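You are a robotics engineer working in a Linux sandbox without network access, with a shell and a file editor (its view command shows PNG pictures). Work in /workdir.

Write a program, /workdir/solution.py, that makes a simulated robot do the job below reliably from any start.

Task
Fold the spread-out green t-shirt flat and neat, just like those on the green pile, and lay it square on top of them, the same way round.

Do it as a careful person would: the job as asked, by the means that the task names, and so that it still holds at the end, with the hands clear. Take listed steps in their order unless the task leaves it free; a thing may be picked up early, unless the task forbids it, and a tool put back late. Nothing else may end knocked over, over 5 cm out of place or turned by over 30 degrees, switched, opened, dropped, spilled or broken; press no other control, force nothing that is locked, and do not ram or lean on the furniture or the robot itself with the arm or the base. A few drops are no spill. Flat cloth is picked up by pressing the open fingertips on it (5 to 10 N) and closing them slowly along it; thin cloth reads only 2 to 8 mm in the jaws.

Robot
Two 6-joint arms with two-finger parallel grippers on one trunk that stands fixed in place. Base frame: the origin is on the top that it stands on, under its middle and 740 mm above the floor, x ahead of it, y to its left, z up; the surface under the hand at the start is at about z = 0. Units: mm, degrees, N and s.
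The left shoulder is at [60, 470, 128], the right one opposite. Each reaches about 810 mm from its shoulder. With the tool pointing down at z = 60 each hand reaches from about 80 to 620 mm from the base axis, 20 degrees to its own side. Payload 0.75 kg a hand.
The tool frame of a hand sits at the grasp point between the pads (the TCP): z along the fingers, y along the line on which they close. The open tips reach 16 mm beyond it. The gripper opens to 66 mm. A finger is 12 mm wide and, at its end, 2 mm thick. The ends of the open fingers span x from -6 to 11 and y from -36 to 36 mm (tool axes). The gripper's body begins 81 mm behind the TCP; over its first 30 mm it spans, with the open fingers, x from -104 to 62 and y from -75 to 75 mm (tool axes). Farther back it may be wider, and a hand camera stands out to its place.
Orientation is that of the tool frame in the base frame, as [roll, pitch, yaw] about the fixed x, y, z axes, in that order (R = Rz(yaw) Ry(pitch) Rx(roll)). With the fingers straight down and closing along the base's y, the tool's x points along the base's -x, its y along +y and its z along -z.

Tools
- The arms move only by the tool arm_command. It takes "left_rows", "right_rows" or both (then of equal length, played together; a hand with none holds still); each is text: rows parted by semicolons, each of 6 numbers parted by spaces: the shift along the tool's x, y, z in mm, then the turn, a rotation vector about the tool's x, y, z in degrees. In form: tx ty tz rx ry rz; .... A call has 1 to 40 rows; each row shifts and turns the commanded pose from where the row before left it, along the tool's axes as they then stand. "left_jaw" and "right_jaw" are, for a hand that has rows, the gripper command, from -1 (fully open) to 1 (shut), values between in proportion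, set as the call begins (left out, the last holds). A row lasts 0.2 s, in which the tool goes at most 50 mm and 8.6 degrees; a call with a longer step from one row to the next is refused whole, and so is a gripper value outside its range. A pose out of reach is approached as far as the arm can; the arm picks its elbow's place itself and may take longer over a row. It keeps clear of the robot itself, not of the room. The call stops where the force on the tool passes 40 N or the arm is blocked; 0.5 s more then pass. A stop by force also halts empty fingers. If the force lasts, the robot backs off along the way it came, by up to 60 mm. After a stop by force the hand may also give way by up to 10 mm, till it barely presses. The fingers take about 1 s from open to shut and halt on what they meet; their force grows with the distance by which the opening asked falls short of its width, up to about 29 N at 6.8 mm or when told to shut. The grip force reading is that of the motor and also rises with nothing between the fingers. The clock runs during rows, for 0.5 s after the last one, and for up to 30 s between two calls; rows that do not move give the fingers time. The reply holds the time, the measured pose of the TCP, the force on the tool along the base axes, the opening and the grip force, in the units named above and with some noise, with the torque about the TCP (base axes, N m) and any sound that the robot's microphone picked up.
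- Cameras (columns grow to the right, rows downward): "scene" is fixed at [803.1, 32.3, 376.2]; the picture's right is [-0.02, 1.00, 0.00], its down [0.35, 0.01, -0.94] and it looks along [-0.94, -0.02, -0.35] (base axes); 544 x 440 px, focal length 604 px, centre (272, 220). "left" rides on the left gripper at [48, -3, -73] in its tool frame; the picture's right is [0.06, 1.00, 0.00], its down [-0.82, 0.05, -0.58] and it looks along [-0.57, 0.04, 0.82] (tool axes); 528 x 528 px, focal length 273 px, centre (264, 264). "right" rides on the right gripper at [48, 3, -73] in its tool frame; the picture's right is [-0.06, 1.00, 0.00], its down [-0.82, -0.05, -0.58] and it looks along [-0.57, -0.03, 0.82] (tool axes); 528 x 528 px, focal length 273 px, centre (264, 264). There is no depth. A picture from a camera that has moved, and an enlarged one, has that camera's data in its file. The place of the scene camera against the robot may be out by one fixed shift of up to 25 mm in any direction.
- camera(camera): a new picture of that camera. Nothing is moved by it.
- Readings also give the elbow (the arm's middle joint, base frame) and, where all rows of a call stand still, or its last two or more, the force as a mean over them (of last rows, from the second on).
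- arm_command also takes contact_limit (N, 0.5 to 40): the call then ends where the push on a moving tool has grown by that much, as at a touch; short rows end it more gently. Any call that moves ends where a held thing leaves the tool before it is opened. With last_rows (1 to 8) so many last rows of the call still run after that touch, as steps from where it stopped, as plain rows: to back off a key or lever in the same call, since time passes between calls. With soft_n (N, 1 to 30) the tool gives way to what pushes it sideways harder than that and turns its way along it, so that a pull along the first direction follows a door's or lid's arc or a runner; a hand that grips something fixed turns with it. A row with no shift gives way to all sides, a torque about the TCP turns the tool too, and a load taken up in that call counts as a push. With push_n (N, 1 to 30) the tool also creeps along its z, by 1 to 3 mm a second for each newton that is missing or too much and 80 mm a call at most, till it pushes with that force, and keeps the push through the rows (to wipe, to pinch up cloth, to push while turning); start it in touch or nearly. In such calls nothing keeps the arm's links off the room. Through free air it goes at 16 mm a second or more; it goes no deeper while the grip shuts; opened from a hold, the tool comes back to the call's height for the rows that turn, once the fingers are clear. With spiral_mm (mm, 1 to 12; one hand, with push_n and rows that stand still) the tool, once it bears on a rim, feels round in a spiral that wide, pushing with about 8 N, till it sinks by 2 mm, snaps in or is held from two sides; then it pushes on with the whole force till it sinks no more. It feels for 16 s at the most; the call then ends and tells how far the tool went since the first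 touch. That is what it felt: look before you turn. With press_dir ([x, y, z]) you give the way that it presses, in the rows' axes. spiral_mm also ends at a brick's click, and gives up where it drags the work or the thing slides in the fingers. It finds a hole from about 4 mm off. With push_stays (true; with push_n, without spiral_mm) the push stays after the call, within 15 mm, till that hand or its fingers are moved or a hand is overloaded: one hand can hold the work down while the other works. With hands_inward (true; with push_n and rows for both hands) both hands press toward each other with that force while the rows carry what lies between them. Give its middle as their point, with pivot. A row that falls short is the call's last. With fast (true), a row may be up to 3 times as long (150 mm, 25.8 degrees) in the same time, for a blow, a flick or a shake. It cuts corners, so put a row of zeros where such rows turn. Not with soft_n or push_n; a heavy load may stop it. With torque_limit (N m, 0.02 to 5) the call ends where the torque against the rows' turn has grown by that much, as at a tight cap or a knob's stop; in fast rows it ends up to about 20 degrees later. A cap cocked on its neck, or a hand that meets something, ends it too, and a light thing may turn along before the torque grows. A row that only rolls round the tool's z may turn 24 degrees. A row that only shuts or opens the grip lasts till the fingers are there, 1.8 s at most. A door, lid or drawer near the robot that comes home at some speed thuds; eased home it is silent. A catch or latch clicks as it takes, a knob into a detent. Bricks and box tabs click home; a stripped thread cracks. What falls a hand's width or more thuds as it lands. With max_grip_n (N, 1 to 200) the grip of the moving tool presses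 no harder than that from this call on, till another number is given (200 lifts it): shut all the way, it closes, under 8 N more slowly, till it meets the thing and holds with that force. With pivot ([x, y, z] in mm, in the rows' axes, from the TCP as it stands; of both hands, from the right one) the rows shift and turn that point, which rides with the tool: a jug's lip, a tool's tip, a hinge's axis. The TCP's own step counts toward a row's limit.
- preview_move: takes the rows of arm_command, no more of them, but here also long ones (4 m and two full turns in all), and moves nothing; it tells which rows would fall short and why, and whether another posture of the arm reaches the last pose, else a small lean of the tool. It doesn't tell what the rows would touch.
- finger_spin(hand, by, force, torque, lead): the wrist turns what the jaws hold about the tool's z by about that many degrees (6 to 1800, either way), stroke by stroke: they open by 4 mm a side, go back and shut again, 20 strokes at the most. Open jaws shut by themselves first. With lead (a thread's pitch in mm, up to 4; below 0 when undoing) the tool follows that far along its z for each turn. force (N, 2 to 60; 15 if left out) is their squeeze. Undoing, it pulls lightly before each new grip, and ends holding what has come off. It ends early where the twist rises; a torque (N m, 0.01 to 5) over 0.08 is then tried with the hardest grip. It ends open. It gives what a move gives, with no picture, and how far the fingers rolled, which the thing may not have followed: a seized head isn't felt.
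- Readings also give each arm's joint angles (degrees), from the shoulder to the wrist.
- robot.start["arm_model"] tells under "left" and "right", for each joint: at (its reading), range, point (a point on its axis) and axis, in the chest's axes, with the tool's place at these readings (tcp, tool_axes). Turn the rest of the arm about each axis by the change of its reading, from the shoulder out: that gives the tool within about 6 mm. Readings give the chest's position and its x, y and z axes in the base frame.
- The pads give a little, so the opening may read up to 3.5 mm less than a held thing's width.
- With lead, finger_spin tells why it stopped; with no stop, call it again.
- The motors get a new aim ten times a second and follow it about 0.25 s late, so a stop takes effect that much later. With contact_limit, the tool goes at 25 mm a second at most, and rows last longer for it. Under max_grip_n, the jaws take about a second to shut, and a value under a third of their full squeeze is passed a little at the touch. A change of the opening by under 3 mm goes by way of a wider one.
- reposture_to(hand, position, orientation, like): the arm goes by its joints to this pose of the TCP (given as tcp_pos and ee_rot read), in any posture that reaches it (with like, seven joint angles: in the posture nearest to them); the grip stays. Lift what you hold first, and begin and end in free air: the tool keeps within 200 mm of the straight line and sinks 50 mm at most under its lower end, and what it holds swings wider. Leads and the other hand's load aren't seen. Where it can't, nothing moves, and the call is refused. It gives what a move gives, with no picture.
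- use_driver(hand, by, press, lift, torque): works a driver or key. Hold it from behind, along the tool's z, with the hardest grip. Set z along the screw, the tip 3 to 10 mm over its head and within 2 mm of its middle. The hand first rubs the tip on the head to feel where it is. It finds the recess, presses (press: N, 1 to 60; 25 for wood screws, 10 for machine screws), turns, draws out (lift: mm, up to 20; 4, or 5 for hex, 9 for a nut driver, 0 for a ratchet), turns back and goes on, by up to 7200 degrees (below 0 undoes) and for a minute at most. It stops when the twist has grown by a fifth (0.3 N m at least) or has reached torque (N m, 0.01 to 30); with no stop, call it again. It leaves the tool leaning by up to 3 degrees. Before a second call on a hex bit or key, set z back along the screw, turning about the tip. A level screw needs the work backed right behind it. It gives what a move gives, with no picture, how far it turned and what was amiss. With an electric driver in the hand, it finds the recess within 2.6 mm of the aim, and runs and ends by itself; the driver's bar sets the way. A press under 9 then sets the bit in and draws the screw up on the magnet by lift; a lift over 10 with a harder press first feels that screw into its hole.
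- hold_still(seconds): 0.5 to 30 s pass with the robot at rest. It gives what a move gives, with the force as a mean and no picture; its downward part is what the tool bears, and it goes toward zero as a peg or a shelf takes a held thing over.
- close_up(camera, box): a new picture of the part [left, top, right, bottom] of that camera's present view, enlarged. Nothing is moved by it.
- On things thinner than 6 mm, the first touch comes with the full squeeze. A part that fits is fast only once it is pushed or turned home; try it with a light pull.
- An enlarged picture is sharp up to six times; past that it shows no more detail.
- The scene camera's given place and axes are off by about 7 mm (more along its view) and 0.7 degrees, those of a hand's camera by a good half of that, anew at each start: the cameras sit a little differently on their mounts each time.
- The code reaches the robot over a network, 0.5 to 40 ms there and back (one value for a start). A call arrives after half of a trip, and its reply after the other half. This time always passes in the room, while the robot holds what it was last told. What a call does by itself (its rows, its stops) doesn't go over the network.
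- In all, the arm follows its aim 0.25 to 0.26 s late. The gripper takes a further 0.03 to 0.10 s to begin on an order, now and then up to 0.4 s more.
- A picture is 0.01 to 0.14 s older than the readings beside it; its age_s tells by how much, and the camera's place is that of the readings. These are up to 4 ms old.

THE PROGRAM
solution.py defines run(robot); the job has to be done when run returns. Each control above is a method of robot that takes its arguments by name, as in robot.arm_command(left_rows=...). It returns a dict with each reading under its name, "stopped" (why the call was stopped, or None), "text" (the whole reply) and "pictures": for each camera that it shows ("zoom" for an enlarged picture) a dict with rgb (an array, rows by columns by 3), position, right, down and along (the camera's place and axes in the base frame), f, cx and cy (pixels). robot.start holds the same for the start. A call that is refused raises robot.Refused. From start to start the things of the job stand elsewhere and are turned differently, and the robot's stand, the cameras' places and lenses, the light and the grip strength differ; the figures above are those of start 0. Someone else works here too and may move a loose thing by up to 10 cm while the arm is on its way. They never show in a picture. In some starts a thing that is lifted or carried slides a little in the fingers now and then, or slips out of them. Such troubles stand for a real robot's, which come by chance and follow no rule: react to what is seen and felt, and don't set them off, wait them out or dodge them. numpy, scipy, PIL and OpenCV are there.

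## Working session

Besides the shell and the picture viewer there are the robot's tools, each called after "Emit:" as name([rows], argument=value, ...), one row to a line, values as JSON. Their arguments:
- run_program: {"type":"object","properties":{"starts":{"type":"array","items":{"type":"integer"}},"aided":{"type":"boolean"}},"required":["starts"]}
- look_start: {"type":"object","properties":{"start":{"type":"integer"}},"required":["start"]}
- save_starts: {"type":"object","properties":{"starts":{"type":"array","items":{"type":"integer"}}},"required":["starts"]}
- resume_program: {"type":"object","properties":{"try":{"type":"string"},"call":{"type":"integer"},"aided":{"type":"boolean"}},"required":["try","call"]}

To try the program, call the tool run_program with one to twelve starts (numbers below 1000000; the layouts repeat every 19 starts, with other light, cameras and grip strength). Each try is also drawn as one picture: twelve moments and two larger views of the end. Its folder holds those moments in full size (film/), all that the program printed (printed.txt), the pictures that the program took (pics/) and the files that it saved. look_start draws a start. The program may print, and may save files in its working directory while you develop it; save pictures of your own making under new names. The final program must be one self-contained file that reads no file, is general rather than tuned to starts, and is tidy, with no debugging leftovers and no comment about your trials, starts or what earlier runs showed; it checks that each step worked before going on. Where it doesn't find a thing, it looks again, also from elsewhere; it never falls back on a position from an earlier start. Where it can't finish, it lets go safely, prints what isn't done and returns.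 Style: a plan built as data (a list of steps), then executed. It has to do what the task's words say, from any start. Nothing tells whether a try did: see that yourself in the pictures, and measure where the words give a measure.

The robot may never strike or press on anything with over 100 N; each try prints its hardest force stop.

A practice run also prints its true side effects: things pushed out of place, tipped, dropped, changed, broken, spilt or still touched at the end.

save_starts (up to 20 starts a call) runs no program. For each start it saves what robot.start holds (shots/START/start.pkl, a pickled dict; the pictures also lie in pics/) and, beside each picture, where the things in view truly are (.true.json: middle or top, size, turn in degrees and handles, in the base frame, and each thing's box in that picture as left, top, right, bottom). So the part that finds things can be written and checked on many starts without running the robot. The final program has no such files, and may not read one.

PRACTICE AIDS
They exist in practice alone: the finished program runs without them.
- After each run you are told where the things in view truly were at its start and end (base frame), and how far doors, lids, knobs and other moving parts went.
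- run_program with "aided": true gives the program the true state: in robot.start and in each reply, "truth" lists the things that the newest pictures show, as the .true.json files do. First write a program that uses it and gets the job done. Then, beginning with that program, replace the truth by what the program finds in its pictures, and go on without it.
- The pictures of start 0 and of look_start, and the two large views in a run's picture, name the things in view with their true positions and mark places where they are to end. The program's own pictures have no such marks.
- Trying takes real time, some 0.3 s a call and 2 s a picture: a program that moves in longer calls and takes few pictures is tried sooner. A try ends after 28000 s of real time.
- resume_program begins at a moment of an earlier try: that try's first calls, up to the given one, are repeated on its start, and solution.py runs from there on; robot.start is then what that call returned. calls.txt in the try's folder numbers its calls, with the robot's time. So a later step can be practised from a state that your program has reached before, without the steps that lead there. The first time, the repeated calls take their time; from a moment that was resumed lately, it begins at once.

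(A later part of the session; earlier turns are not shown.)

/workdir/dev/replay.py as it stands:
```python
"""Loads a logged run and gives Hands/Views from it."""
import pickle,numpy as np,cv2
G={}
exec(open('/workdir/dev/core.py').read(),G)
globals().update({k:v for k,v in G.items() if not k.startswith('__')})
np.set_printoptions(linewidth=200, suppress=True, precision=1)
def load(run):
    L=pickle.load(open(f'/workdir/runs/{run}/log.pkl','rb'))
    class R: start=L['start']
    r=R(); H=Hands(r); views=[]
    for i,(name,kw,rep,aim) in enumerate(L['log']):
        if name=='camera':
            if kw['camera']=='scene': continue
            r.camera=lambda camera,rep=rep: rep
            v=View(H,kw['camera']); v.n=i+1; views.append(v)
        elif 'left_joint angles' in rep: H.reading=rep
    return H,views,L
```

```bash
cd /workdir && cat dev/steps.py; cat dev/exp.py; cat dev/devlog.py
```

```text
def fit_outline(points, polygon, frame, turning=True):
    """The frame near the given one in which the points lie best on the polygon."""
    def moved(x):
        return Frame(frame.origin + x[:2], frame.angle + 0.3 * x[2] * turning)

    def misses(x):
        return np.r_[edge_distance(moved(x - 100).local(points), polygon), 0.01 * (x - 100)]

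    x = np.full(3, 100.0)
    for spread in (25.0, 5.0):
        x = least_squares(misses, x, loss="cauchy", f_scale=spread).x
    return moved(x - 100)


def extreme(points, way):
    return points[np.argmax(points @ np.asarray(way, float))]


def edge_at(points, through, way):
    """The last of the outline's points on the line that runs through a point in a way."""
    way = unit(way)
    near = points[np.abs((points - through) @ [-way[1], way[0]]) < 2.5]
    if not len(near):
        raise Trouble("the cloth does not lie where it should")
    return extreme(near, way)


# ---------------------------------------------------------------- looking

# Fingertip place, yaw and lean of the left hand for looking; the right hand mirrors them.
SURVEY = [((200, 350, 170), -140, (25, -30)),
          ((460, 320, 210), -120, (15, 0)),
          ((450, 330, 190), -90, (-20, -40)),
          ((190, 210, 180), -90, (35, 10)),
          ((190, 340, 190), -20, (-30, -25)),
          ((190, 340, 380), -10, (0, -25))]
OVERVIEW = [((400, 165, 350), -175, (33, 0)), ((230, 165, 350), -175, (33, 0))]


def look_pose(hand, place, yaw, lean):
    side = SIDE[hand]
    return np.array(place) * [1, side, 1], tool(side * yaw, np.array(lean) * [1, side])


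def look_from(hands, stations):
    views = []
    for station in stations:
        hands.travel({hand: look_pose(hand, *station) for hand in HANDS}, **jaws(HANDS, FULL_OPENING))
        views += [View(hands, hand) for hand in HANDS]
    return views


def look_down_on(hands, place):
    """Views of the left hand: one at a slant, then straight down on both sides of a place."""
    hands.travel({"left": (at(place - [0, 215], 190), tool(90)), "right": aside("right")}, **jaws(HANDS, FULL_OPENING))
    views = [View(hands, "left")]
    for yaw in (90.0, -90.0):
        poses = [(at(place - 110 * direction(yaw), z), tool(yaw, -35 * direction(yaw))) for z in range(370, 200, -20)]
        poses = [pose for pose in poses if hands.posture("left", pose) is not None]
        if not poses:
            raise Trouble("the pile is out of reach")
        hands.travel({"left": poses[0]}, **jaws(["left"], FULL_OPENING))
        views.append(View(hands, "left"))
    return views


def find_print(views, near):
    """The height at which the views agree on the print of a shirt, and the print's points."""
    grid = near + (np.stack(np.indices((160, 160)), -1) - 80) * 1.5
    masks = [cv2.GaussianBlur(np.float32(view.print), (0, 0), 1.0) for view in views]

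    def seen_at(z):
        points = np.dstack([grid, np.full(grid.shape[:2], z)])
        return np.array([view.sample(mask, points) for view, mask in zip(views, masks)])

    def agreement(z):
        seen = seen_at(z)
        return seen.min(0).sum() / (seen.max(0).sum() + 1)

    height = max(np.arange(16.0, 150.0), key=agreement)
    points = grid[seen_at(height).min(0) > 0.3]
    if len(points) < 80:
        raise Trouble("no folded shirt shows its print there")
    return height, points


class Pile:
    """The top of the pile: u runs from its middle toward the fold, away from the collar."""

    def __init__(self, views, near):
        self.top, self.print = find_print(views, near)
        mark = self.print.mean(0)
        patches = TopView(views[1:], self.top - 8, 1.5, agreement=0.9).patches()
        patches = [line for line in patches if cv2.pointPolygonTest(np.float32(line), tuple(mark), False) > 0]
        if not patches:
            raise Trouble("the pile's outline is not clear")
        middle, _, angle = cv2.minAreaRect(np.float32(patches[0]))
        angle = max(angle + np.arange(-360, 360, 90), key=lambda a: direction(a) @ (mark - middle))
        self.frame = Frame(middle, (angle + 180) % 360 - 180)
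        self.length, self.width = np.ptp(self.frame.local(patches[0]), axis=0)
        if not (150 < self.length < 300 and 130 < self.width < 260):
            raise Trouble("what was taken for the pile is not the size of a folded shirt")

    def box(self, margin):
        corners = np.array([[1, 1], [1, -1], [-1, -1], [-1, 1]]) * (np.array([self.length, self.width]) / 2 + margin)
        return np.array([at(corner, z) for corner in self.frame.world(corners) for z in (0, self.top)])


# ---------------------------------------------------------------- handling cloth

# A pinch across the cloth's edge: the inner finger lands a bite inside it, the outer one on the table.
Grip = namedtuple("Grip", "edge inward yaw opening bite lean z", defaults=(0.0, CLOTH_Z))
PRESS = 7.0
MAST_CLEARANCE = 95.0
EMPTY = 0.7


def reaching(hands, hand, place, yaw, lean=(0.0, 0.0), level=False):
    """The tool pose at a place, leaning out no more than the arm needs to reach it.

    With level, the lean keeps both fingertips at one height."""
    shoulder = hands.arms[hand].shoulder
    outward = unit((place - shoulder)[:2])
    if level:
        outward = direction(yaw) * np.sign(direction(yaw) @ outward)
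    for extra in np.arange(0.0, 80.0, 0.5):
        frame = tool(yaw, np.asarray(lean) + extra * outward)
        if np.linalg.norm(place - WRIST_TO_TIP * frame[:, 2] - shoulder) < EASY_REACH:
            return np.asarray(place, float), frame
    raise Trouble(f"the {hand} hand cannot reach {np.round(place)}")


def move(hands, *stages, **options):
    """Leads the hands through stages, each of which gives a pose for every moving hand."""
    hands.follow({hand: [stage[hand] for stage in stages] for hand in stages[0]}, **options)


def grip_pose(hands, hand, grip, height):
    place = at(grip.edge + grip.inward * (grip.bite - grip.opening / 2), grip.z + height)
    return reaching(hands, hand, place, grip.yaw, grip.lean * direction(grip.yaw), level=height < 40)


def sighted(view, grip, outline):
    """The grip moved onto the edge that a close view shows, if the cloth still lies as it did."""
    points = view.on_plane(view.edge_pixels(), grip.z)
    points = points[np.linalg.norm(points - grip.edge, axis=1) < 130]
    across = (points - grip.edge) @ grip.inward
    beside = (points - grip.edge) @ [-grip.inward[1], grip.inward[0]]
    close = across[(np.abs(beside) < 6) & (np.abs(across) < 20)]
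    miss = np.median(cKDTree(outline).query(points)[0]) if len(close) else np.inf
    note(None, f"sighted {view.arm.hand} n {len(points)} miss {miss:.1f} shift {np.median(close) if len(close) else 99:.1f}")
    if miss > 25:
        raise Trouble("the shirt has been moved")
    return grip._replace(edge=grip.edge + np.median(close) * grip.inward)


def pinch(job, grips):
    """Pinches the cloth's edge at the grips; gives the points of the cloth that the fingertips hold."""
    hands = job.hands
    hands.travel({hand: grip_pose(hands, hand, grips[hand], 70) if hand in grips else aside(hand) for hand in HANDS},
                 **jaws(HANDS, FULL_OPENING))
    grips = {hand: sighted(job.view(hand), grip, job.outline) for hand, grip in grips.items()}
    above = {hand: grip_pose(hands, hand, grip, 26) for hand, grip in grips.items()}
    openings = {key: value for hand, grip in grips.items() for key, value in jaws([hand], grip.opening).items()}
    move(hands, above, speed=100.0, **openings)
    close = {}
    for hand, grip in grips.items():
        place, frame = grip_pose(hands, hand, grip, 9)
        shortfall = np.clip(above[hand][0] - hands.tip(hand)[0], -10, [10, 10, 4])
        close[hand] = place + shortfall - 8 * frame[:, 2] * [1, 1, 0], frame
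    move(hands, close, speed=60.0)
    note(hands, "hover")
    held = {}
    for hand, grip in grips.items():
        press = dict(push_n=PRESS, press_dir=[float(-z) for z in hands.tip(hand)[1][2]])
        for _ in range(5):
            hands.stay([hand], 6, **press)
            note(hands, "pressed")
            if hands.reading[hand + "_contact_force"][2] > PRESS:
                break
        held[hand] = hands.tip(hand)[0][:2] + grip.inward * grip.opening / 2
        hands.stay([hand], 2, **press, **jaws([hand], 0))
        note(hands, "shut")
        hands.settle_aim(hand)
    check_held(hands, grips)
    return held


def check_held(hands, holding):
    for hand in holding:
        if hands.reading[hand + "_width"] < EMPTY:
            raise Trouble(f"the {hand} hand holds no cloth")


def carry(hands, *stages, **options):
    move(hands, *stages, **options)
    check_held(hands, stages[0])


def let_go(hands, holding, opening, away, lean_kept=1.0):
    """Opens the jaws a little, draws them off the cloth's edge and lifts them."""
    hands.stay(holding, 1, **jaws(holding, opening))
    stages = [{}, {}]
    for hand in holding:
        place, frame = hands.aimed_tip(hand)
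        lean = lean_of(frame)
        yaw = heading(-(turn([-lean[1], lean[0], 0.0]) @ frame)[:, 0])
        for stage, height, share in zip(stages, (22, 80), (1.0, lean_kept)):
            stage[hand] = reaching(hands, hand, place + at(away, height), yaw, share * lean)
    move(hands, *stages)


# Share of the way and of the height along which an edge is laid over.
ARC = [(0.06, 0.25), (0.28, 0.75), (0.5, 1.0), (0.72, 0.8), (0.94, 0.3), (1.0, 0.0)]
Lay = namedtuple("Lay", "end height yaw lean swing", defaults=(0.0, 0.0))


def lean_of(frame):
    return np.degrees(np.arccos(min(1.0, -frame[2, 2]))) * frame[:2, 2] / max(np.hypot(*frame[:2, 2]), 1e-6)


def fold_over(hands, grips, lays, low, tilt=0.0):
    """Takes the pinched edge over in an arc to where it is to lie and lets it go."""
    starts = {hand: hands.tip(hand)[0][:2] for hand in grips}
    leans = {hand: lean_of(hands.aimed_tip(hand)[1]) @ direction(grips[hand].yaw) for hand in grips}

    def pose(hand, share, lift):
        grip, lay = grips[hand], lays[hand]
        place = starts[hand] + share * (lay.end - starts[hand])
        place[0] += lay.swing * np.interp(share, (0.28, 0.72, 0.94, 1.0), (0, 1, 0.8, 0))
        yaw = grip.yaw + share * (lay.yaw - grip.yaw)
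        lean = (leans[hand] + share * (lay.lean - leans[hand])) * direction(yaw) + (share * tilt, 0)
        lean[0] = min(lean[0], (place[0] - MAST_CLEARANCE) / 3.7)
        return reaching(hands, hand, at(place, CLOTH_Z + low * share + lift * lay.height), yaw, lean)

    stages = [{hand: pose(hand, *point) for hand in grips} for point in ARC]
    carry(hands, *stages[:2], speed=110.0)
    carry(hands, *stages[2:], speed=110.0)
    note(hands, "down")
    let_go(hands, grips, 24, 8 * unit(sum(lays[hand].end - starts[hand] for hand in grips)))


# ---------------------------------------------------------------- the job

NECK_X = 74.0
PILE_GAP = 70.0
FAR_REACH = 722.0


class Job:
    """What is known of the shirt and the pile.

    Once the shirt lies face down, its frame has the origin at the collar and u running to the hem."""

    def __init__(self, hands):
        self.hands = hands
        self.frame = self.half = self.outline = self.pile = None

    @property
    def length(self):
        return self.half[NECK_PEAK, 0]

    @property
    def face_down_outline(self):
        return whole(self.half) * [-1, 1] + [self.length, 0]

    def points(self):
        return self.frame.local(self.outline)

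    def way(self, angle):
        return direction(self.frame.angle + angle)

    def view(self, hand):
        view = View(self.hands, hand)
        view.hide_points(self.pile.box(10))
        return view

    def look(self, name, z=CLOTH_Z):
        """Finds the outline of the shirt on the table."""
        views = look_from(self.hands, OVERVIEW)
        for view in views:
            view.hide_points(self.pile.box(10))
        patches = TopView(views, z, 1.5).patches()
        note(self.hands, "LOOK " + name)
        if not patches:
            raise Trouble("the shirt is not to be seen")
        self.outline = patches[0]

    def find_pile(self, near):
        self.pile = Pile(look_down_on(self.hands, near), near)
        note(None, f"pile {self.pile.frame.origin} {self.pile.frame.angle:.1f} {self.pile.length:.0f} {self.pile.width:.0f} {self.pile.top}")


def survey(job):
    views = look_from(job.hands, SURVEY)
    job.frame, job.half, fits = calibrate(job.hands.arms, views)
    note(job.hands, f"fits {fits}")
    if np.sort(fits)[-2] > 3.0:
        raise Trouble("the views of the shirt do not agree")
    corners = job.frame.world(whole(job.half))
    job.outline = np.vstack([np.linspace(a, b, 200) for a, b in zip(corners, np.roll(corners, -1, 0))])
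    top = TopView(views, 30.0, 4.0, agreement=0.7)
    top.erase(corners, 30.0)
    patches = top.patches()
    if not patches:
        raise Trouble("the pile is not to be seen")
    job.find_pile(np.array(cv2.minAreaRect(np.float32(patches[0]))[0]))


def turn_over(job):
    """Hangs the shirt from its shoulders and lays it face down with the collar toward the robot."""
    hands, shirt = job.hands, job.frame
    top_edge = job.half[CUFF_TOP:NECK_PEAK][::-1]
    v = job.half[HEM_CORNER, 1] + T['v']
    u = np.interp(v, top_edge[:, 1], top_edge[:, 0])
    grips = {hand: Grip(shirt.world([u, SIDE[hand] * v]), job.way(180 + SIDE[hand] * 12),
                        shirt.angle - SIDE[hand] * 78, 40, 27) for hand in HANDS}
    held = pinch(job, grips)
    span = np.linalg.norm(held["left"] - held["right"]) / 2
    middle = min(0.0, job.pile.box(0)[:, 1].min() - PILE_GAP - job.half[HEM_CORNER, 1])
    start = (held["left"] + held["right"]) / 2
    end = NECK_X + job.length - u

    def stage(x, z, lean, share=1.0, taut=T['taut']):
        line = Frame((x, start[1] + share * (middle - start[1])), (1 - share) * shirt.angle)
        return {hand: reaching(hands, hand, at(line.world([0, SIDE[hand] * (span + taut)]), z),
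                               line.angle - SIDE[hand] * 90, (lean, 0)) for hand in HANDS}

    carry(hands, stage(start[0] + 10, 50, 0, 0.0, 0.0))
    carry(hands, stage(start[0], 200, 25, 0.4), stage(start[0] + 20, 330, 50), stage(end + u + 30, u + 25, 72))
    note(hands, "up")
    carry(hands, stage(end + u / 2 + 50, u / 2 + 20, 45), stage(end + 60, 50, 25), stage(end + 5, 30, 25))
    move(hands, stage(end, 12, 25, taut=T['slack']), speed=80.0)
    let_go(hands, HANDS, 30, (-8, 0))
    job.frame = Frame((NECK_X, middle), 0.0)
    job.look("flipped")
    find_face_down(job)


def find_face_down(job):
    """Sets the frame on the middle line of the face-down shirt."""
    points = job.outline[::3]
    body = fit_outline(points, job.face_down_outline, job.frame)
    local = body.local(points)
    collar = fit_outline(points[(local[:, 0] < 90) & (np.abs(local[:, 1]) < 150)], job.face_down_outline, body, False)
    hem = fit_outline(points[local[:, 0] > job.length - 120], job.face_down_outline, body, False)
    job.frame = Frame(collar.origin, heading(hem.world([job.length - 60, 0]) - collar.origin))
    miss = np.abs(edge_distance(local, job.face_down_outline))
    note(None, f"face down {job.frame.origin} {job.frame.angle:.1f} body {body.origin} size {np.ptp(job.points(), axis=0)} miss {np.percentile(miss, [50, 80, 95])}")


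def fold_side(job, hand):
    """Folds a side with its sleeve onto the back: the near hand takes the hem, the other one the sleeve."""
    hands, frame, points = job.hands, job.frame, job.points()
    side, other = SIDE[hand], HANDS[hand == "left"]
    line = job.pile.width / 2
    hem = edge_at(points, extreme(points, (1, side)) - [18, 0], (0, side))
    for v in np.arange(min(T['vs'], (side * points[:, 1]).max() - 18), line, -3.0):
        sleeve = edge_at(points, (0, side * v), (-1, 0))
        if np.linalg.norm(frame.world(sleeve) - hands.arms[other].shoulder[:2]) < FAR_REACH:
            break
    grips = {hand: Grip(frame.world(hem), job.way(-side * 90), frame.angle, 36, 23),
             other: Grip(frame.world(sleeve), job.way(-side * 18), frame.angle + side * 72, 38, 25)}
    held = {key: frame.local(point) for key, point in pinch(job, grips).items()}
    lays = {}
    for key, allow, twist, lean, swing in ((hand, T['allow'], 0, 0, 0), (other, T['allow2'], T['twist'], T['lean'], T['swing'])):
        u, v = held[key] * [1, side]
        lays[key] = Lay(frame.world([u, side * (2 * line + allow - v)]), T['arc'] * (v - line), grips[key].yaw - side * twist, lean, swing)
    note(None, f"held {held} lays {[frame.local(lay.end) for lay in lays.values()]}")
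    fold_over(hands, grips, lays, 16)
    job.look("side0" if hand == "left" else "side1", 6.0)
    unmoved = points[::6]
    rest = job.outline[side * frame.local(job.outline)[:, 1] < -20][::3]
    job.frame = fit_outline(rest, unmoved, frame)
    points = job.points()
    note(None, f"slid {frame.local(job.frame.origin)} {job.frame.angle - frame.angle:.1f} edges {[[round(s * edge_at(points, (u, 0), (0, s))[1]) for u in range(40, 425, 54)] for s in (1, -1)]}")


def fold_hem(job):
    """Folds the lower half up onto the back."""
    hands, frame, points = job.hands, job.frame, job.points()
    corners = {hand: extreme(points, (1, SIDE[hand])) for hand in HANDS}
    edges = {hand: edge_at(points, corner - [0, SIDE[hand] * 15], (1, 0)) for hand, corner in corners.items()}
    gap = edges["left"][1] - edges["right"][1]
    lean = 26 + 0.35 * max(0.0, 154 - gap)
    grips = {hand: Grip(frame.world(edges[hand]), job.way(180 + SIDE[hand] * 25), frame.angle - SIDE[hand] * 65,
                        42, 27, lean, 6.0) for hand in HANDS}
    held = {hand: frame.local(point) for hand, point in pinch(job, grips).items()}
    span = max((held["left"][1] - held["right"][1]) / 2 + T['spread'], 70)
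    strip = points[points[:, 0] < job.pile.length]
    middle = np.mean([edge_at(strip, (u, 0), (0, side))[1] for u in (60, 100, 140, 180) for side in (1, -1)])
    u = 2 * job.pile.length + T['hem'] - np.mean([point[0] for point in held.values()])
    lays = {hand: Lay(frame.world([u, middle + SIDE[hand] * span]), 200, grips[hand].yaw, lean)
            for hand in HANDS}
    fold_over(hands, grips, lays, 26, 14)
    job.look("bundle", 12.0)
    points = job.points()
    note(None, f"bundle u {points[:, 0].min():.0f} {points[:, 0].max():.0f} edges {[[round(s * edge_at(points, (u, 0), (0, s))[1]) for u in range(40, 205, 20)] for s in (1, -1)]}")


def lay_on_pile(job):
    """Hangs the folded shirt from the middle of its fold, turns it round and draws it onto the pile."""
    hands, frame, points, hand = job.hands, job.frame, job.points(), "left"
    job.find_pile(job.pile.frame.origin)
    pile = job.pile
    length = points[:, 0].max()
    middle = np.mean([edge_at(points, (length - back, 0), (0, side))[1] for back in (30, 60, 90, 120) for side in (1, -1)])
    grip = Grip(frame.world(edge_at(points, (0, middle), (1, 0))), job.way(180), frame.angle - 90, 60, T['bite'], 0.0, 12.0)
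    pinch(job, {hand: grip})
    start = frame.local(hands.tip(hand)[0])
    yaw = pile.frame.angle + 90

    def over_table(back, z, lean=0.0):
        return {hand: reaching(hands, hand, at(frame.world(start - [back, 0]), z), grip.yaw, (lean, 0))}

    def over_pile(u, z, lean=0.0, v=0.0, yaw=yaw):
        return {hand: reaching(hands, hand, at(pile.frame.world([u, v]), pile.top + z), yaw, -lean * direction(yaw - 90))}

    k = T['roll']
    carry(hands, over_table(-15, 25), over_table(-150, 30), speed=100.0)
    carry(hands, over_table(-135, 60, 0.3 * k), over_table(-90, 90, 0.7 * k), over_table(T['over'] - 150, 115, k), speed=T['speed'])
    scene(hands, '0')
    carry(hands, over_table(T['over'] - 130, 190, k), over_table(T['over'] - 150, 275, k), speed=T['speed'])
    scene(hands, '1')
    near = -pile.length / 2
    end = length / 2 - T['end']
    k = T['hang']
    carry(hands, over_pile(near + 10, length + 30, 0, v=-200, yaw=yaw - 60), over_pile(near - 20, length + 40, k), speed=100.0)
    hands.stay([hand], 5)
    move(hands, over_pile(near - 20, length - 70, k), speed=80.0)
    carry(hands, over_pile(near + 45, 72, max(k, 20)), over_pile(0, 38, 35), over_pile(end - 15, 30, 35), speed=100.0)
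    short = np.array([end, 0]) - pile.frame.local(hands.tip(hand)[0]) - [15, 0]
    carry(hands, over_pile(end + short[0], 24, 30, short[1]), speed=60.0)
    note(hands, "laid")
    let_go(hands, [hand], 44, 22 * pile.frame.axes[0], 0.4)
    views = look_down_on(hands, pile.frame.origin)
    note(hands, "LOOK end")
    height, points = find_print(views, pile.frame.origin)
    note(None, f"END height {height - pile.top} print shift {pile.frame.local(points).mean(0) - pile.frame.local(pile.print).mean(0)}")


PLAN = [("find the shirt and the pile", survey),
        ("turn the shirt face down", turn_over),
        ("fold the left side in", lambda job: fold_side(job, "left")),
        ("fold the right side in", lambda job: fold_side(job, "right")),
        ("fold the hem up", fold_hem),
        ("lay the shirt on the pile", lay_on_pile)]
T = dict(v=29, taut=8, slack=-3, vs=228, twist=130, allow=16, allow2=28, arc=0.92, lean=32, swing=35, spread=4, hem=42, bite=42, end=18, roll=30, over=150, hang=0, speed=120.0)
def variant(start):
    k = ORDER.index(start % 19) if start % 19 in ORDER else 0
    return dict(roll=[10, 40][k % 2], speed=[110.0, 230.0][k // 2 % 2], over=[110, 150, 150][k // 4], bite=[42, 42, 32][k // 4], v=[29, 34][k // 3 % 2])
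ORDER = [0, 1, 2, 3, 4, 5, 7, 8, 9, 10, 11, 12]


import os, re, time, pickle, traceback
np.set_printoptions(linewidth=200, suppress=True, precision=1)
START = int(os.getcwd().split('start')[-1].split('_')[0]) if 'start' in os.getcwd() else -1
SPY = None
def freeze(o):
    if type(o).__name__ in ('Frame', 'Pile'): return ('OBJ', type(o).__name__, {k: freeze(v) for k, v in vars(o).items()})
    return o
def thaw(o):
    if isinstance(o, tuple) and len(o) == 3 and isinstance(o[0], str) and o[0] == 'OBJ':
        x = object.__new__(globals()[o[1]]); vars(x).update({k: thaw(v) for k, v in o[2].items()}); return x
    return o
class Spy:
    def __init__(s, robot):
        s.r = robot; s.start = robot.start; s.Refused = robot.Refused; s.log = []; s.hands = None; s.n = 0; s.t0 = time.time(); s.states = {}; s.state = None
        if robot.start.get('t', 0) > 0:
            L = pickle.load(open(f'/workdir/runs/{RESUME[0]}_start{START}/log.pkl', 'rb')); s.start = L['start']; s.state = L['states'][RESUME[1]]
            s.n = s.state['n']; s.log = L['log'][:s.n]
    def __getattr__(s, name):
        def call(**kw):
            r = getattr(s.r, name)(**kw); s.n += 1
            s.log.append((name, kw, dict(r), {h: q.copy() for h, q in s.hands.aim.items()} if s.hands else None))
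            return r
        return call
    def save(s, **extra):
        pickle.dump(dict(start=dict(s.start), log=s.log, states=s.states, **extra), open('log.pkl', 'wb'))
def note(hands, text):
    line = f"[{SPY.n}] {text} "
    if hands:
        r = hands.reading; line += f"t={r['t']}"
        for h in HANDS:
            if hands.tip(h)[0][2] < 250 or 'up' in text: line += f" | {h[0]} {hands.tip(h)[0]} aim {hands.aimed_tip(h)[0]} Fz {r[h+'_contact_force'][2]} w {r[h+'_width']}"
    if 'LOOK' in text:
        for t in SPY.log[-1][2].get('truth') or []:
            if 'own_corners' in t: line += f" TRUE top {t['top_z']} mid {t['centre']} neck {t['neck']} own {t['own_corners']} corners {t['corners']}".replace('.0', '')
    with open('notes.txt', 'a') as f: f.write(' '.join(line.split()).replace('[ ', '[') + ' \n')
def scene(hands, name):
    rgb = hands.robot.camera(camera='scene')['pictures']['scene']['rgb']; cv2.imwrite('s_' + name + '.png', rgb[..., ::-1])
def shot(hands, name, hand='right'):
    rgb = hands.robot.camera(camera=hand)['pictures'][hand]['rgb']; cv2.imwrite('s_' + name + '.png', rgb[..., ::-1])
def run(robot):
    global SPY
    SPY = Spy(robot); hands = SPY.hands = Hands(SPY); job = Job(hands); first = 0
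    T.update(variant(START)); note(None, f'T {variant(START)}')
    if SPY.state:
        s = SPY.state; first = RESUME[1]; hands.aim = s['aim']; hands.reading = s['reading']; vars(job).update({k: thaw(v) for k, v in s['job'].items()})
        for h in HANDS: hands.arms[h].errors = s['errors'][h]
    try:
        for k, (name, step) in list(enumerate(PLAN))[first:]:
            SPY.states[k] = dict(n=SPY.n, aim=dict(hands.aim), reading=dict(hands.reading), errors={h: hands.arms[h].errors for h in HANDS},
                                 job={k: freeze(v) for k, v in vars(job).items() if k != 'hands'})
            note(None, f'STEP {k}'); step(job)
    except Trouble as e: print('TROUBLE', name, e); note(hands, f'TROUBLE {e}')
    except Exception: print(traceback.format_exc()[-400:])
    finally: SPY.save(errors={h: hands.arms[h].errors for h in HANDS})
```

```bash
cd /workdir && cat dev/looks.py dev/shots.py && python3 dev/looks.py b bundle,end 018_start0 018_start1 018_start2 018_start3 018_start4 018_start7 018_start8 018_start9 018_start10 018_start11 018_start12 && python3 dev/shots.py 130,30,390,400 0.6 018_start0 018_start1 018_start2 018_start3 018_start4 018_start7 018_start8 018_start9
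```

```text
"""looks.py OUT run... : one row for each run with a picture of each look."""
import sys; sys.path.insert(0,'/workdir/dev')
from ortho import *
import re,json,glob
out=sys.argv[1]; names=sys.argv[2].split(','); rows=[]
BOX={'flipped':(3,(30,560,-290,290),2.0),'stretched':(3,(30,560,-290,290),2.0),'side0':(8,(30,560,-290,200),2.0),'side1':(8,(30,530,-140,140),1.5),'bundle':(18,(30,340,-140,140),1.1),'end':(85,(230,520,375,645),0.9)}
for run in sys.argv[3:]:
    H,V,L=cached(run); notes=open(f'/workdir/runs/{run}/notes.txt').read(); ims=[]
    for name in names:
        if name=='hang':
            f=f'/workdir/runs/{run}/hang.png'
            ims.append(cv2.resize(cv2.imread(f)[:330,100:430,::-1],(290,290)) if os.path.exists(f) else np.zeros((10,290,3),np.uint8)); continue
        m=re.findall(r'\[(\d+)\][^\n]*LOOK '+name.rstrip('2')+' ',notes); z,box,cell=BOX[name.rstrip('2')]
        if not m: ims.append(np.zeros((10,int(np.ceil((box[3]-box[2])/cell)),3),np.uint8)); continue
        vs=[v for v in V if v.n<=int(m[-1])]
        if name=='end2': im=cv2.resize(vs[-1].rgb[150:400,140:390],(300,300))
        elif name=='end':
            c=json.load(open(glob.glob(f'/workdir/shots/{int(run.split("start")[1])%19}/pics/000_scene.true.json')[0]))['things'][1]['centre']
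            im=ortho(vs[-2],z,(c[0]-145,c[0]+145,c[1]-135,c[1]+135),cell); cv2.rectangle(im,(int((135-94.5)/cell),int((145-114.5)/cell)),(int((135+94.5)/cell),int((145+114.5)/cell)),(255,0,0),1)
        else: im=merged(vs[-4:],z,box,cell)
        ims.append(label(im,run[4:]+' '+name))
    h=max(i.shape[0] for i in ims); rows.append(np.hstack([np.pad(i,((0,h-i.shape[0]),(0,0),(0,0))) for i in ims]))
w=rows[0].shape[1]; sheet(rows,max(1,1700//w) if len(rows)>1 else 1,f'/workdir/pics/{out}.png'); print('ok')
"""shots.py x0,y0,x1,y1 scale run... : the s_*.png of each run in a row."""
import sys,glob,cv2,numpy as np
x0,y0,x1,y1=map(int,sys.argv[1].split(',')); k=float(sys.argv[2]); rows=[]
for r in sys.argv[3:]:
    ims=[]
    for f in sorted(glob.glob(f'/workdir/runs/{r}/s_*.png')):
        im=cv2.resize(cv2.imread(f)[y0:y1,x0:x1],None,fx=k,fy=k,interpolation=cv2.INTER_CUBIC); im=np.uint8(255*(im/255.)**0.75); cv2.putText(im,r[4:]+' '+f.split('s_')[-1][:-4],(3,12),0,0.4,(0,255,255),1); ims.append(im)
    rows.append(np.hstack(ims))
w=max(r.shape[1] for r in rows); cv2.imwrite('/workdir/pics/t.png',np.vstack([np.pad(r,((0,0),(0,w-r.shape[1]),(0,0))) for r in rows])); print('ok')
ok
ok
```

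View /workdir/pics/b.png

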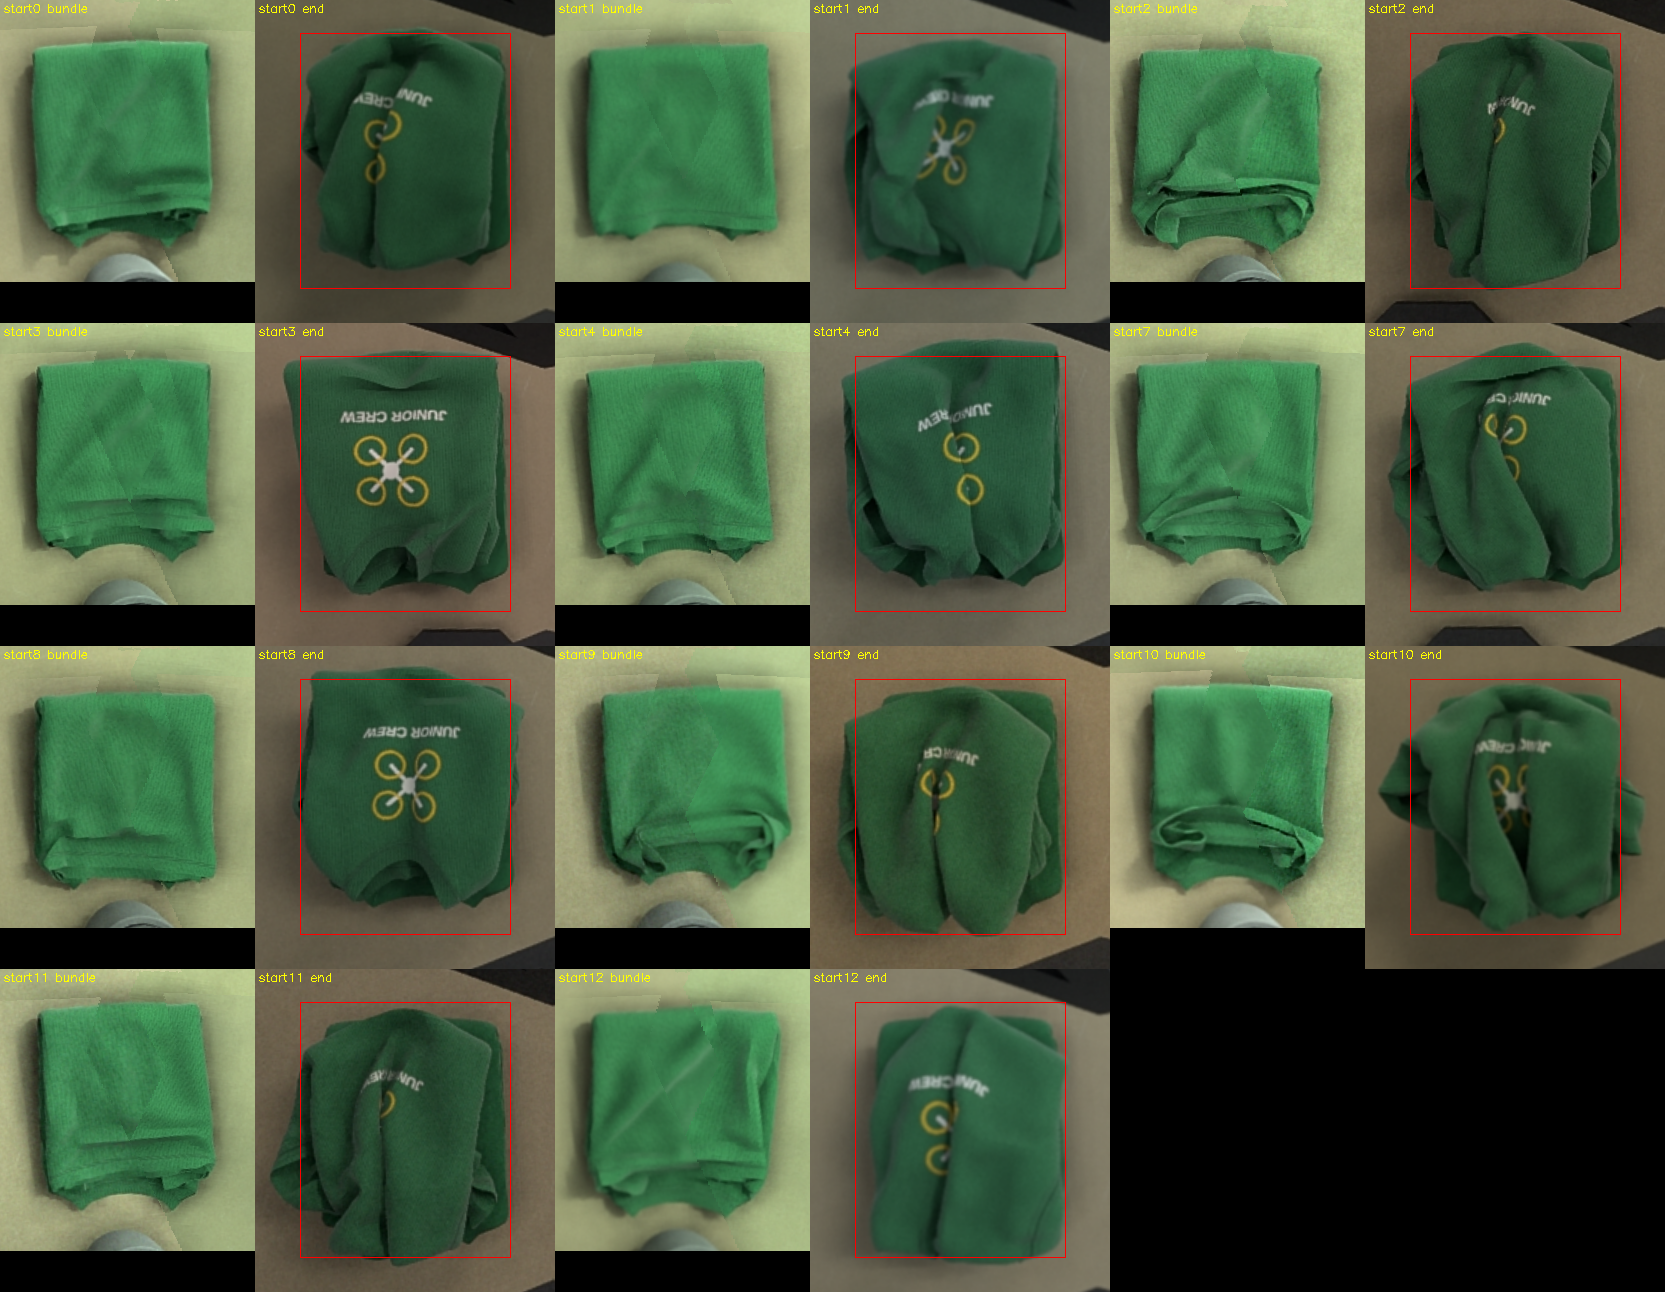

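View /workdir/pics/t.png

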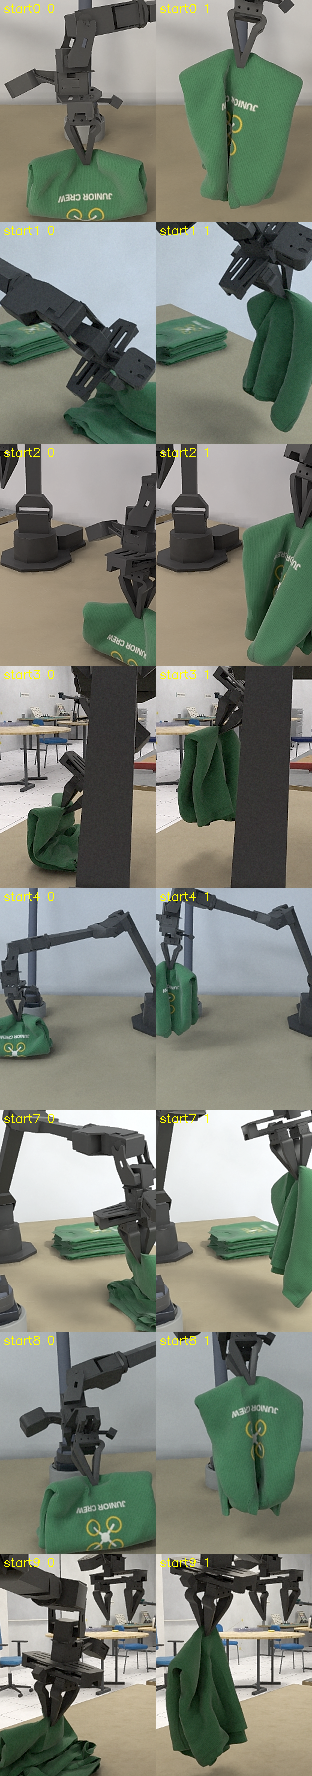

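```bash
cd /workdir && cat dev/dry.py dev/clear.py dev/build.sh dev/ortho.py && grep -h "STEP 5" runs/018_start*/notes.txt | tr '\n' ' '; python3 -c "
import pickle
s=pickle.load(open('shots/0/start.pkl','rb'))
print(s['arm_model']['left']['range'], s['arm_model']['right']['range'])
"; sed -n '/STEP 4/,$p' runs/018_start0/notes.txt | cut -c1-330
```

```text
"""dry.py STARTS : ideal arms and drawn pictures; the cloth jumps to its next ideal state after each step."""
import sys,os,pickle,json,numpy as np,tempfile,inspect,cv2
src=open('/workdir/solution.py').read()
def dry(start):
    d=tempfile.mkdtemp(suffix=f'_start{start}'); os.chdir(d); G={}; exec(src,G)
    S=pickle.load(open(f'/workdir/shots/{start}/start.pkl','rb'))
    th=json.load(open(f'/workdir/shots/{start}/pics/000_scene.true.json'))['things']
    sh=[t for t in th if 'own_corners' in t][0]; pile=max([t for t in th if 'size' in t],key=lambda t:t['centre'][2])
    Fr=G['Frame']; c=np.array(sh['own_corners'])[:,:2]; o=(c[0]+c[1])/2
    f0=Fr(o,G['heading'](np.array(sh['neck'][:2])-o)); tee=G['whole'](G['TEE']*448); pc=np.array(pile['centre'][:2])
    def shape(k,job):
        if k==0: return f0.world(tee)
        p=tee*[-1,1]+[448,0]
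        if k>=2: p[:,1]=np.minimum(p[:,1],95)
        if k>=3: p[:,1]=np.maximum(p[:,1],-95)
        if k>=4: p[:,0]=np.minimum(p[:,0],224)
        return Fr((68,min(0,pc[1]-95-70-166)),0).world(p) if k<5 else None
    st=dict(k=0); lg=G['let_go']
    def let_go(*a,**k): lg(*a,**k); st['k']+=1
    G['let_go']=let_go
    Rot=G['Rotation']; mount={}
    for h in G['HANDS']:
        P=S['pictures'][h]; R=Rot.from_euler('xyz',S[h+'_ee_rot'],degrees=True).as_matrix()
        mount[h]=(R.T@(P['position']-np.array(S[h+'_tcp_pos'])),R.T@np.c_[P['right'],P['down'],P['along']],P)
    class R:
        Refused=RuntimeError; start=S; last=S
        def __getattr__(s,name):
            def call(**kw):
                H=G['SPY'].hands
                if name=='camera':
                    if kw['camera']=='scene': return S
                    h=kw['camera']; p,Rm=H.arms[h].chain(H.joints(h))[:2]; pos=p+Rm@mount[h][0]; ax=Rm@mount[h][1]; P=dict(mount[h][2])
                    u,v=np.meshgrid(np.arange(528)+.5,np.arange(528)+.5); rays=np.dstack([(u-P['cx'])/P['f'],(v-P['cy'])/P['f'],np.ones_like(u)])@ax.T
                    def plane(z): return pos[:2]+rays[...,:2]*((z-pos[2])/np.minimum(rays[...,2:],-1e-3))
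                    im=np.full((528,528,3),(150,140,110),np.uint8); poly=shape(st['k'],None)
                    if poly is not None:
                        m=cv2.fillPoly(np.zeros((2400,2400),np.uint8),[np.int32((poly+600)*16*1.5)],1,shift=4); q=np.float32(np.clip((plane(3)+600)*1.5,-5,3000))
                        im[cv2.remap(m,q[...,0],q[...,1],cv2.INTER_NEAREST)>0]=(40,110,60)
                    top=62 if st['k']<5 else 90
                    for z in np.linspace(0,top,8):
                        q=plane(z)-pc; im[(abs(q[...,0])<114)&(abs(q[...,1])<94)]=(40,110,60)
                    im[(np.hypot(q[...,0]-15,q[...,1])<25)|((abs(q[...,0]-60)<6)&(abs(q[...,1])<50))]=(200,200,190)
                    P.update(rgb=im,position=pos,right=ax[:,0],down=ax[:,1],along=ax[:,2]); return dict(pictures={h:P})
                r=dict(s.last); r['stopped']=None
                for h in ('left','right'):
                    if h+'_rows' in kw:
                        rows=np.array([[float(v) for v in x.split()] for x in kw[h+'_rows'].split(';')])
                        assert np.linalg.norm(rows[:,:3],axis=1).max()<50 and np.linalg.norm(rows[:,3:],axis=1).max()<8.6,rows
                    p,Rm=H.arms[h].chain(H.aim[h])[:2]; r[h+'_tcp_pos']=list(p); r[h+'_ee_rot']=Rot.from_matrix(Rm).as_euler('xyz',degrees=True)
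                    r[h+'_joint angles']=np.insert(H.aim[h],2,0); r[h+'_contact_force']=[0,0,10]; r[h+'_width']=2.0
                r['t']=round(r['t']+0.5+0.2*len(rows),1); r['text']=''; s.last=r; return r
            return call
    G['run'](R()); N=open('notes.txt').read().strip().split('\n'); print(start,d,N[-1][:110],flush=True)
for a in sys.argv[1:]: dry(int(a))
"""clear.py DIR : least distances from the pole and between the arms, per call."""
import sys; sys.path.insert(0,'/workdir/dev')
from replay import *
L=pickle.load(open(sys.argv[1]+'/log.pkl','rb'))
class R: start=L['start']
H=Hands(R()); out=[]
for i,(name,kw,rep,am) in enumerate(L['log']):
    if name!='arm_command': continue
    B={}
    for h in HANDS:
        p,R_=H.arms[h].chain(am[h])[:2]; q=am[h]; B[h]=[]
        rows=[np.array([float(v) for v in x.split()]) for x in kw[h+'_rows'].split(';')] if h+'_rows' in kw else [np.zeros(6)]*max(len(kw.get(k+'_rows','').split(';')) for k in HANDS)
        for r in rows[::-1]:
            q=H.arms[h].solve((p,R_),q); P=H.arms[h].chain(q)[2]
            pts=[(x,40) for x in np.linspace(P[2],P[4],8)]+[(p+R_@[0,0,-160],40)]+[(p+R_@[x,y,-95],15) for x in (-90,0,48) for y in (-60,0,60)]+[(p+R_@[0,y,0],8) for y in (-25,25)]
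            B[h].append(np.array([np.r_[a,b] for a,b in pts])); R_=R_@turn(r[3:]).T; p=p-R_@r[:3]
        B[h]=np.array(B[h])
    pole=min((np.hypot(B[h][...,0],B[h][...,1])-B[h][...,3]).min() for h in HANDS)
    a,b=B['left'][:,:,None],B['right'][:,None]; arms=(np.linalg.norm(a[...,:3]-b[...,:3],axis=-1)-a[...,3]-b[...,3]).min()
    if pole<70 or arms<50: out.append(f'{i+1}: pole {pole:.0f} arms {arms:.0f}')
print('; '.join(out))
cd /workdir/dev; cat core.py steps.py devlog.py exp.py > ../solution.py
"""ortho.py OUT COLS run:call:z[:x0,x1,y0,y1] ... : one view (the first at or after that call) laid on a plane."""
import sys; sys.path.insert(0,'/workdir/dev')
from replay import *
import os
def cached(run):
    H,V,L=load(run); f=f'/workdir/runs/{run}/cal.pkl'
    if 'errors' in L:
        for h,e in L['errors'].items(): H.arms[h].errors=e
        return H,V,L
    if not os.path.exists(f):
        calibrate(H.arms,V[:12]); pickle.dump({h:H.arms[h].errors for h in HANDS},open(f,'wb'))
    for h,e in pickle.load(open(f,'rb')).items(): H.arms[h].errors=e
    return H,V,L
def ortho(v,z,box,cell):
    x0,x1,y0,y1=box; X,Y=np.meshgrid(np.arange(x1,x0,-cell),np.arange(y1,y0,-cell),indexing='ij')
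    return v.sample(v.rgb,np.dstack([X,Y,np.full(X.shape,float(z))]))
def sheet(ims,cols,out):
    h=max(i.shape[0] for i in ims); w=max(i.shape[1] for i in ims)
    W=np.zeros((h*((len(ims)+cols-1)//cols),w*cols,3),np.uint8)
    for k,i in enumerate(ims): W[k//cols*h:k//cols*h+i.shape[0],k%cols*w:k%cols*w+i.shape[1]]=i
    cv2.imwrite(out,W[...,::-1])
def label(im,t):
    im=np.ascontiguousarray(im); cv2.putText(im,t,(3,12),0,0.4,(255,255,0),1); return im
def merged(vs,z,box,cell):
    x0,x1,y0,y1=box; X,Y=np.meshgrid(np.arange(x1,x0,-cell),np.arange(y1,y0,-cell),indexing='ij'); P=np.dstack([X,Y,np.full(X.shape,float(z))])
    best=np.zeros(X.shape); out=np.zeros(X.shape+(3,),np.uint8); ref=None
    for v in vs:
        o=P-v.camera()[0]; w=o[...,2]**2/(o*o).sum(-1)*(1.001-(v.sample(v.hidden,P,1)>0))*(1.25 if v.arm.hand=='left' and y1<150 else 1)
        im=np.clip(v.sample(v.rgb,P)*(np.array([55,125,75])/np.median(v.rgb[v.cloth],0)),0,255); out[w>best]=im[w>best]; best=np.maximum(w,best)
    return out
[109] STEP 5  [109] STEP 5  [109] STEP 5  [109] STEP 5  [109] STEP 5  [109] STEP 5  [110] STEP 5  [108] STEP 5  [108] STEP 5  [109] STEP 5  [109] STEP 5  [109] STEP 5  [[-175.0, 175.0], [-104.0, 70.0], [0.0, 0.0], [2.0, 178.0], [-175.0, 175.0], [-105.0, 126.0], [-175.0, 175.0]] [[-175.0, 175.0], [-104.0, 70.0], [0.0, 0.0], [2.0, 178.0], [-175.0, 175.0], [-105.0, 126.0], [-175.0, 175.0]]
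[88] STEP 4 
[91] sighted left n 303 miss 3.0 shift -2.3 
[92] sighted right n 303 miss 2.2 shift -5.0 
[94] hover t=132.5 | l [493.1 82.1 10.5] aim [494.2 81.8 19. ] Fz 3.4 w 42.0 | r [494.8 -68.1 14.7] aim [499.6 -70.3 19. ] Fz 2.9 w 41.8 
[95] pressed t=134.2 | l [494.6 81.1 6.9] aim [494.2 81.8 19. ] Fz 10.6 w 42.2 | r [494.5 -68.2 14. ] aim [499.6 -70.3 19. ] Fz 2.5 w 41.8 
[96] shut t=135.7 | l [487.8 73.6 7.1] aim [494.2 81.8 19. ] Fz 8.5 w 3.1 | r [494.4 -68.4 13.5] aim [499.6 -70.3 19. ] Fz 2.6 w 41.8 
[97] pressed t=137.4 | l [488. 73.6 7.1] aim [494.2 81.8 7.1] Fz 8.6 w 2.9 | r [496.3 -66.6 8.9] aim [499.6 -70.3 19. ] Fz 8.8 w 42.0 
[98] shut t=138.9 | l [488.1 73.6 7.1] aim [494.2 81.8 7.1] Fz 8.4 w 2.9 | r [491.4 -60.2 8.8] aim [499.6 -70.3 19. ] Fz 8.9 w 2.4 
[100] down t=145.6 | l [127.4 76.9 25.7] aim [125.2 74.9 29. ] Fz 4.6 w 2.9 | r [122.6 -67.2 23.7] aim [124.9 -65.1 29. ] Fz 4.2 w 1.9 
[109] LOOK bundle t=154.8 TRUE top 40 mid [189, 7, 13] neck [76, 5, 2] own [[82, 57, 9], [96, -45, 29], [178, 53, 21], [189, -18, 15]] corners [[285, -91, 15], [277, 106, 19], [78, 84, 9], [78, -74, 11]] 
[109] bundle u 9 234 edges [[90, 95, 95, 96, 98, 100, 101, 100, 98], [79, 93, 94, 94, 93, 91, 91, 91, 92]] 
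[109] STEP 5 
[115] pile [382.8 408.4] 1.8 221 183 57.0 
[117] sighted left n 394 miss 2.7 shift -1.8 
[119] hover t=175.4 | l [283.3 6. 19.9] aim [285.2 4. 25. ] Fz 3.6 w 59.8 
[120] pressed t=177.1 | l [283.9 5. 7.3] aim [285.2 4. 25. ] Fz 10.4 w 59.8 
[121] shut t=179.0 | l [282.1 4.1 4.3] aim [285.2 4. 25. ] Fz 11.4 w 5.8 
[131] laid t=199.4 | l [480.2 411.7 73.2] aim [484.9 412.3 81. ] Fz 0.8 w 4.1 
[139] LOOK end t=211.7 TRUE top 116 mid [377, 412, 84] neck [298, 391, 75] own [[313, 393, 65], [340, 446, 67], [316, 358, 71], [329, 426, 77]] corners [[458, 490, 81], [285, 487, 77], [287, 342, 64], [454, 325, 73]] 
[139] END height 52.0 print shift [4.1 10.3] 
```

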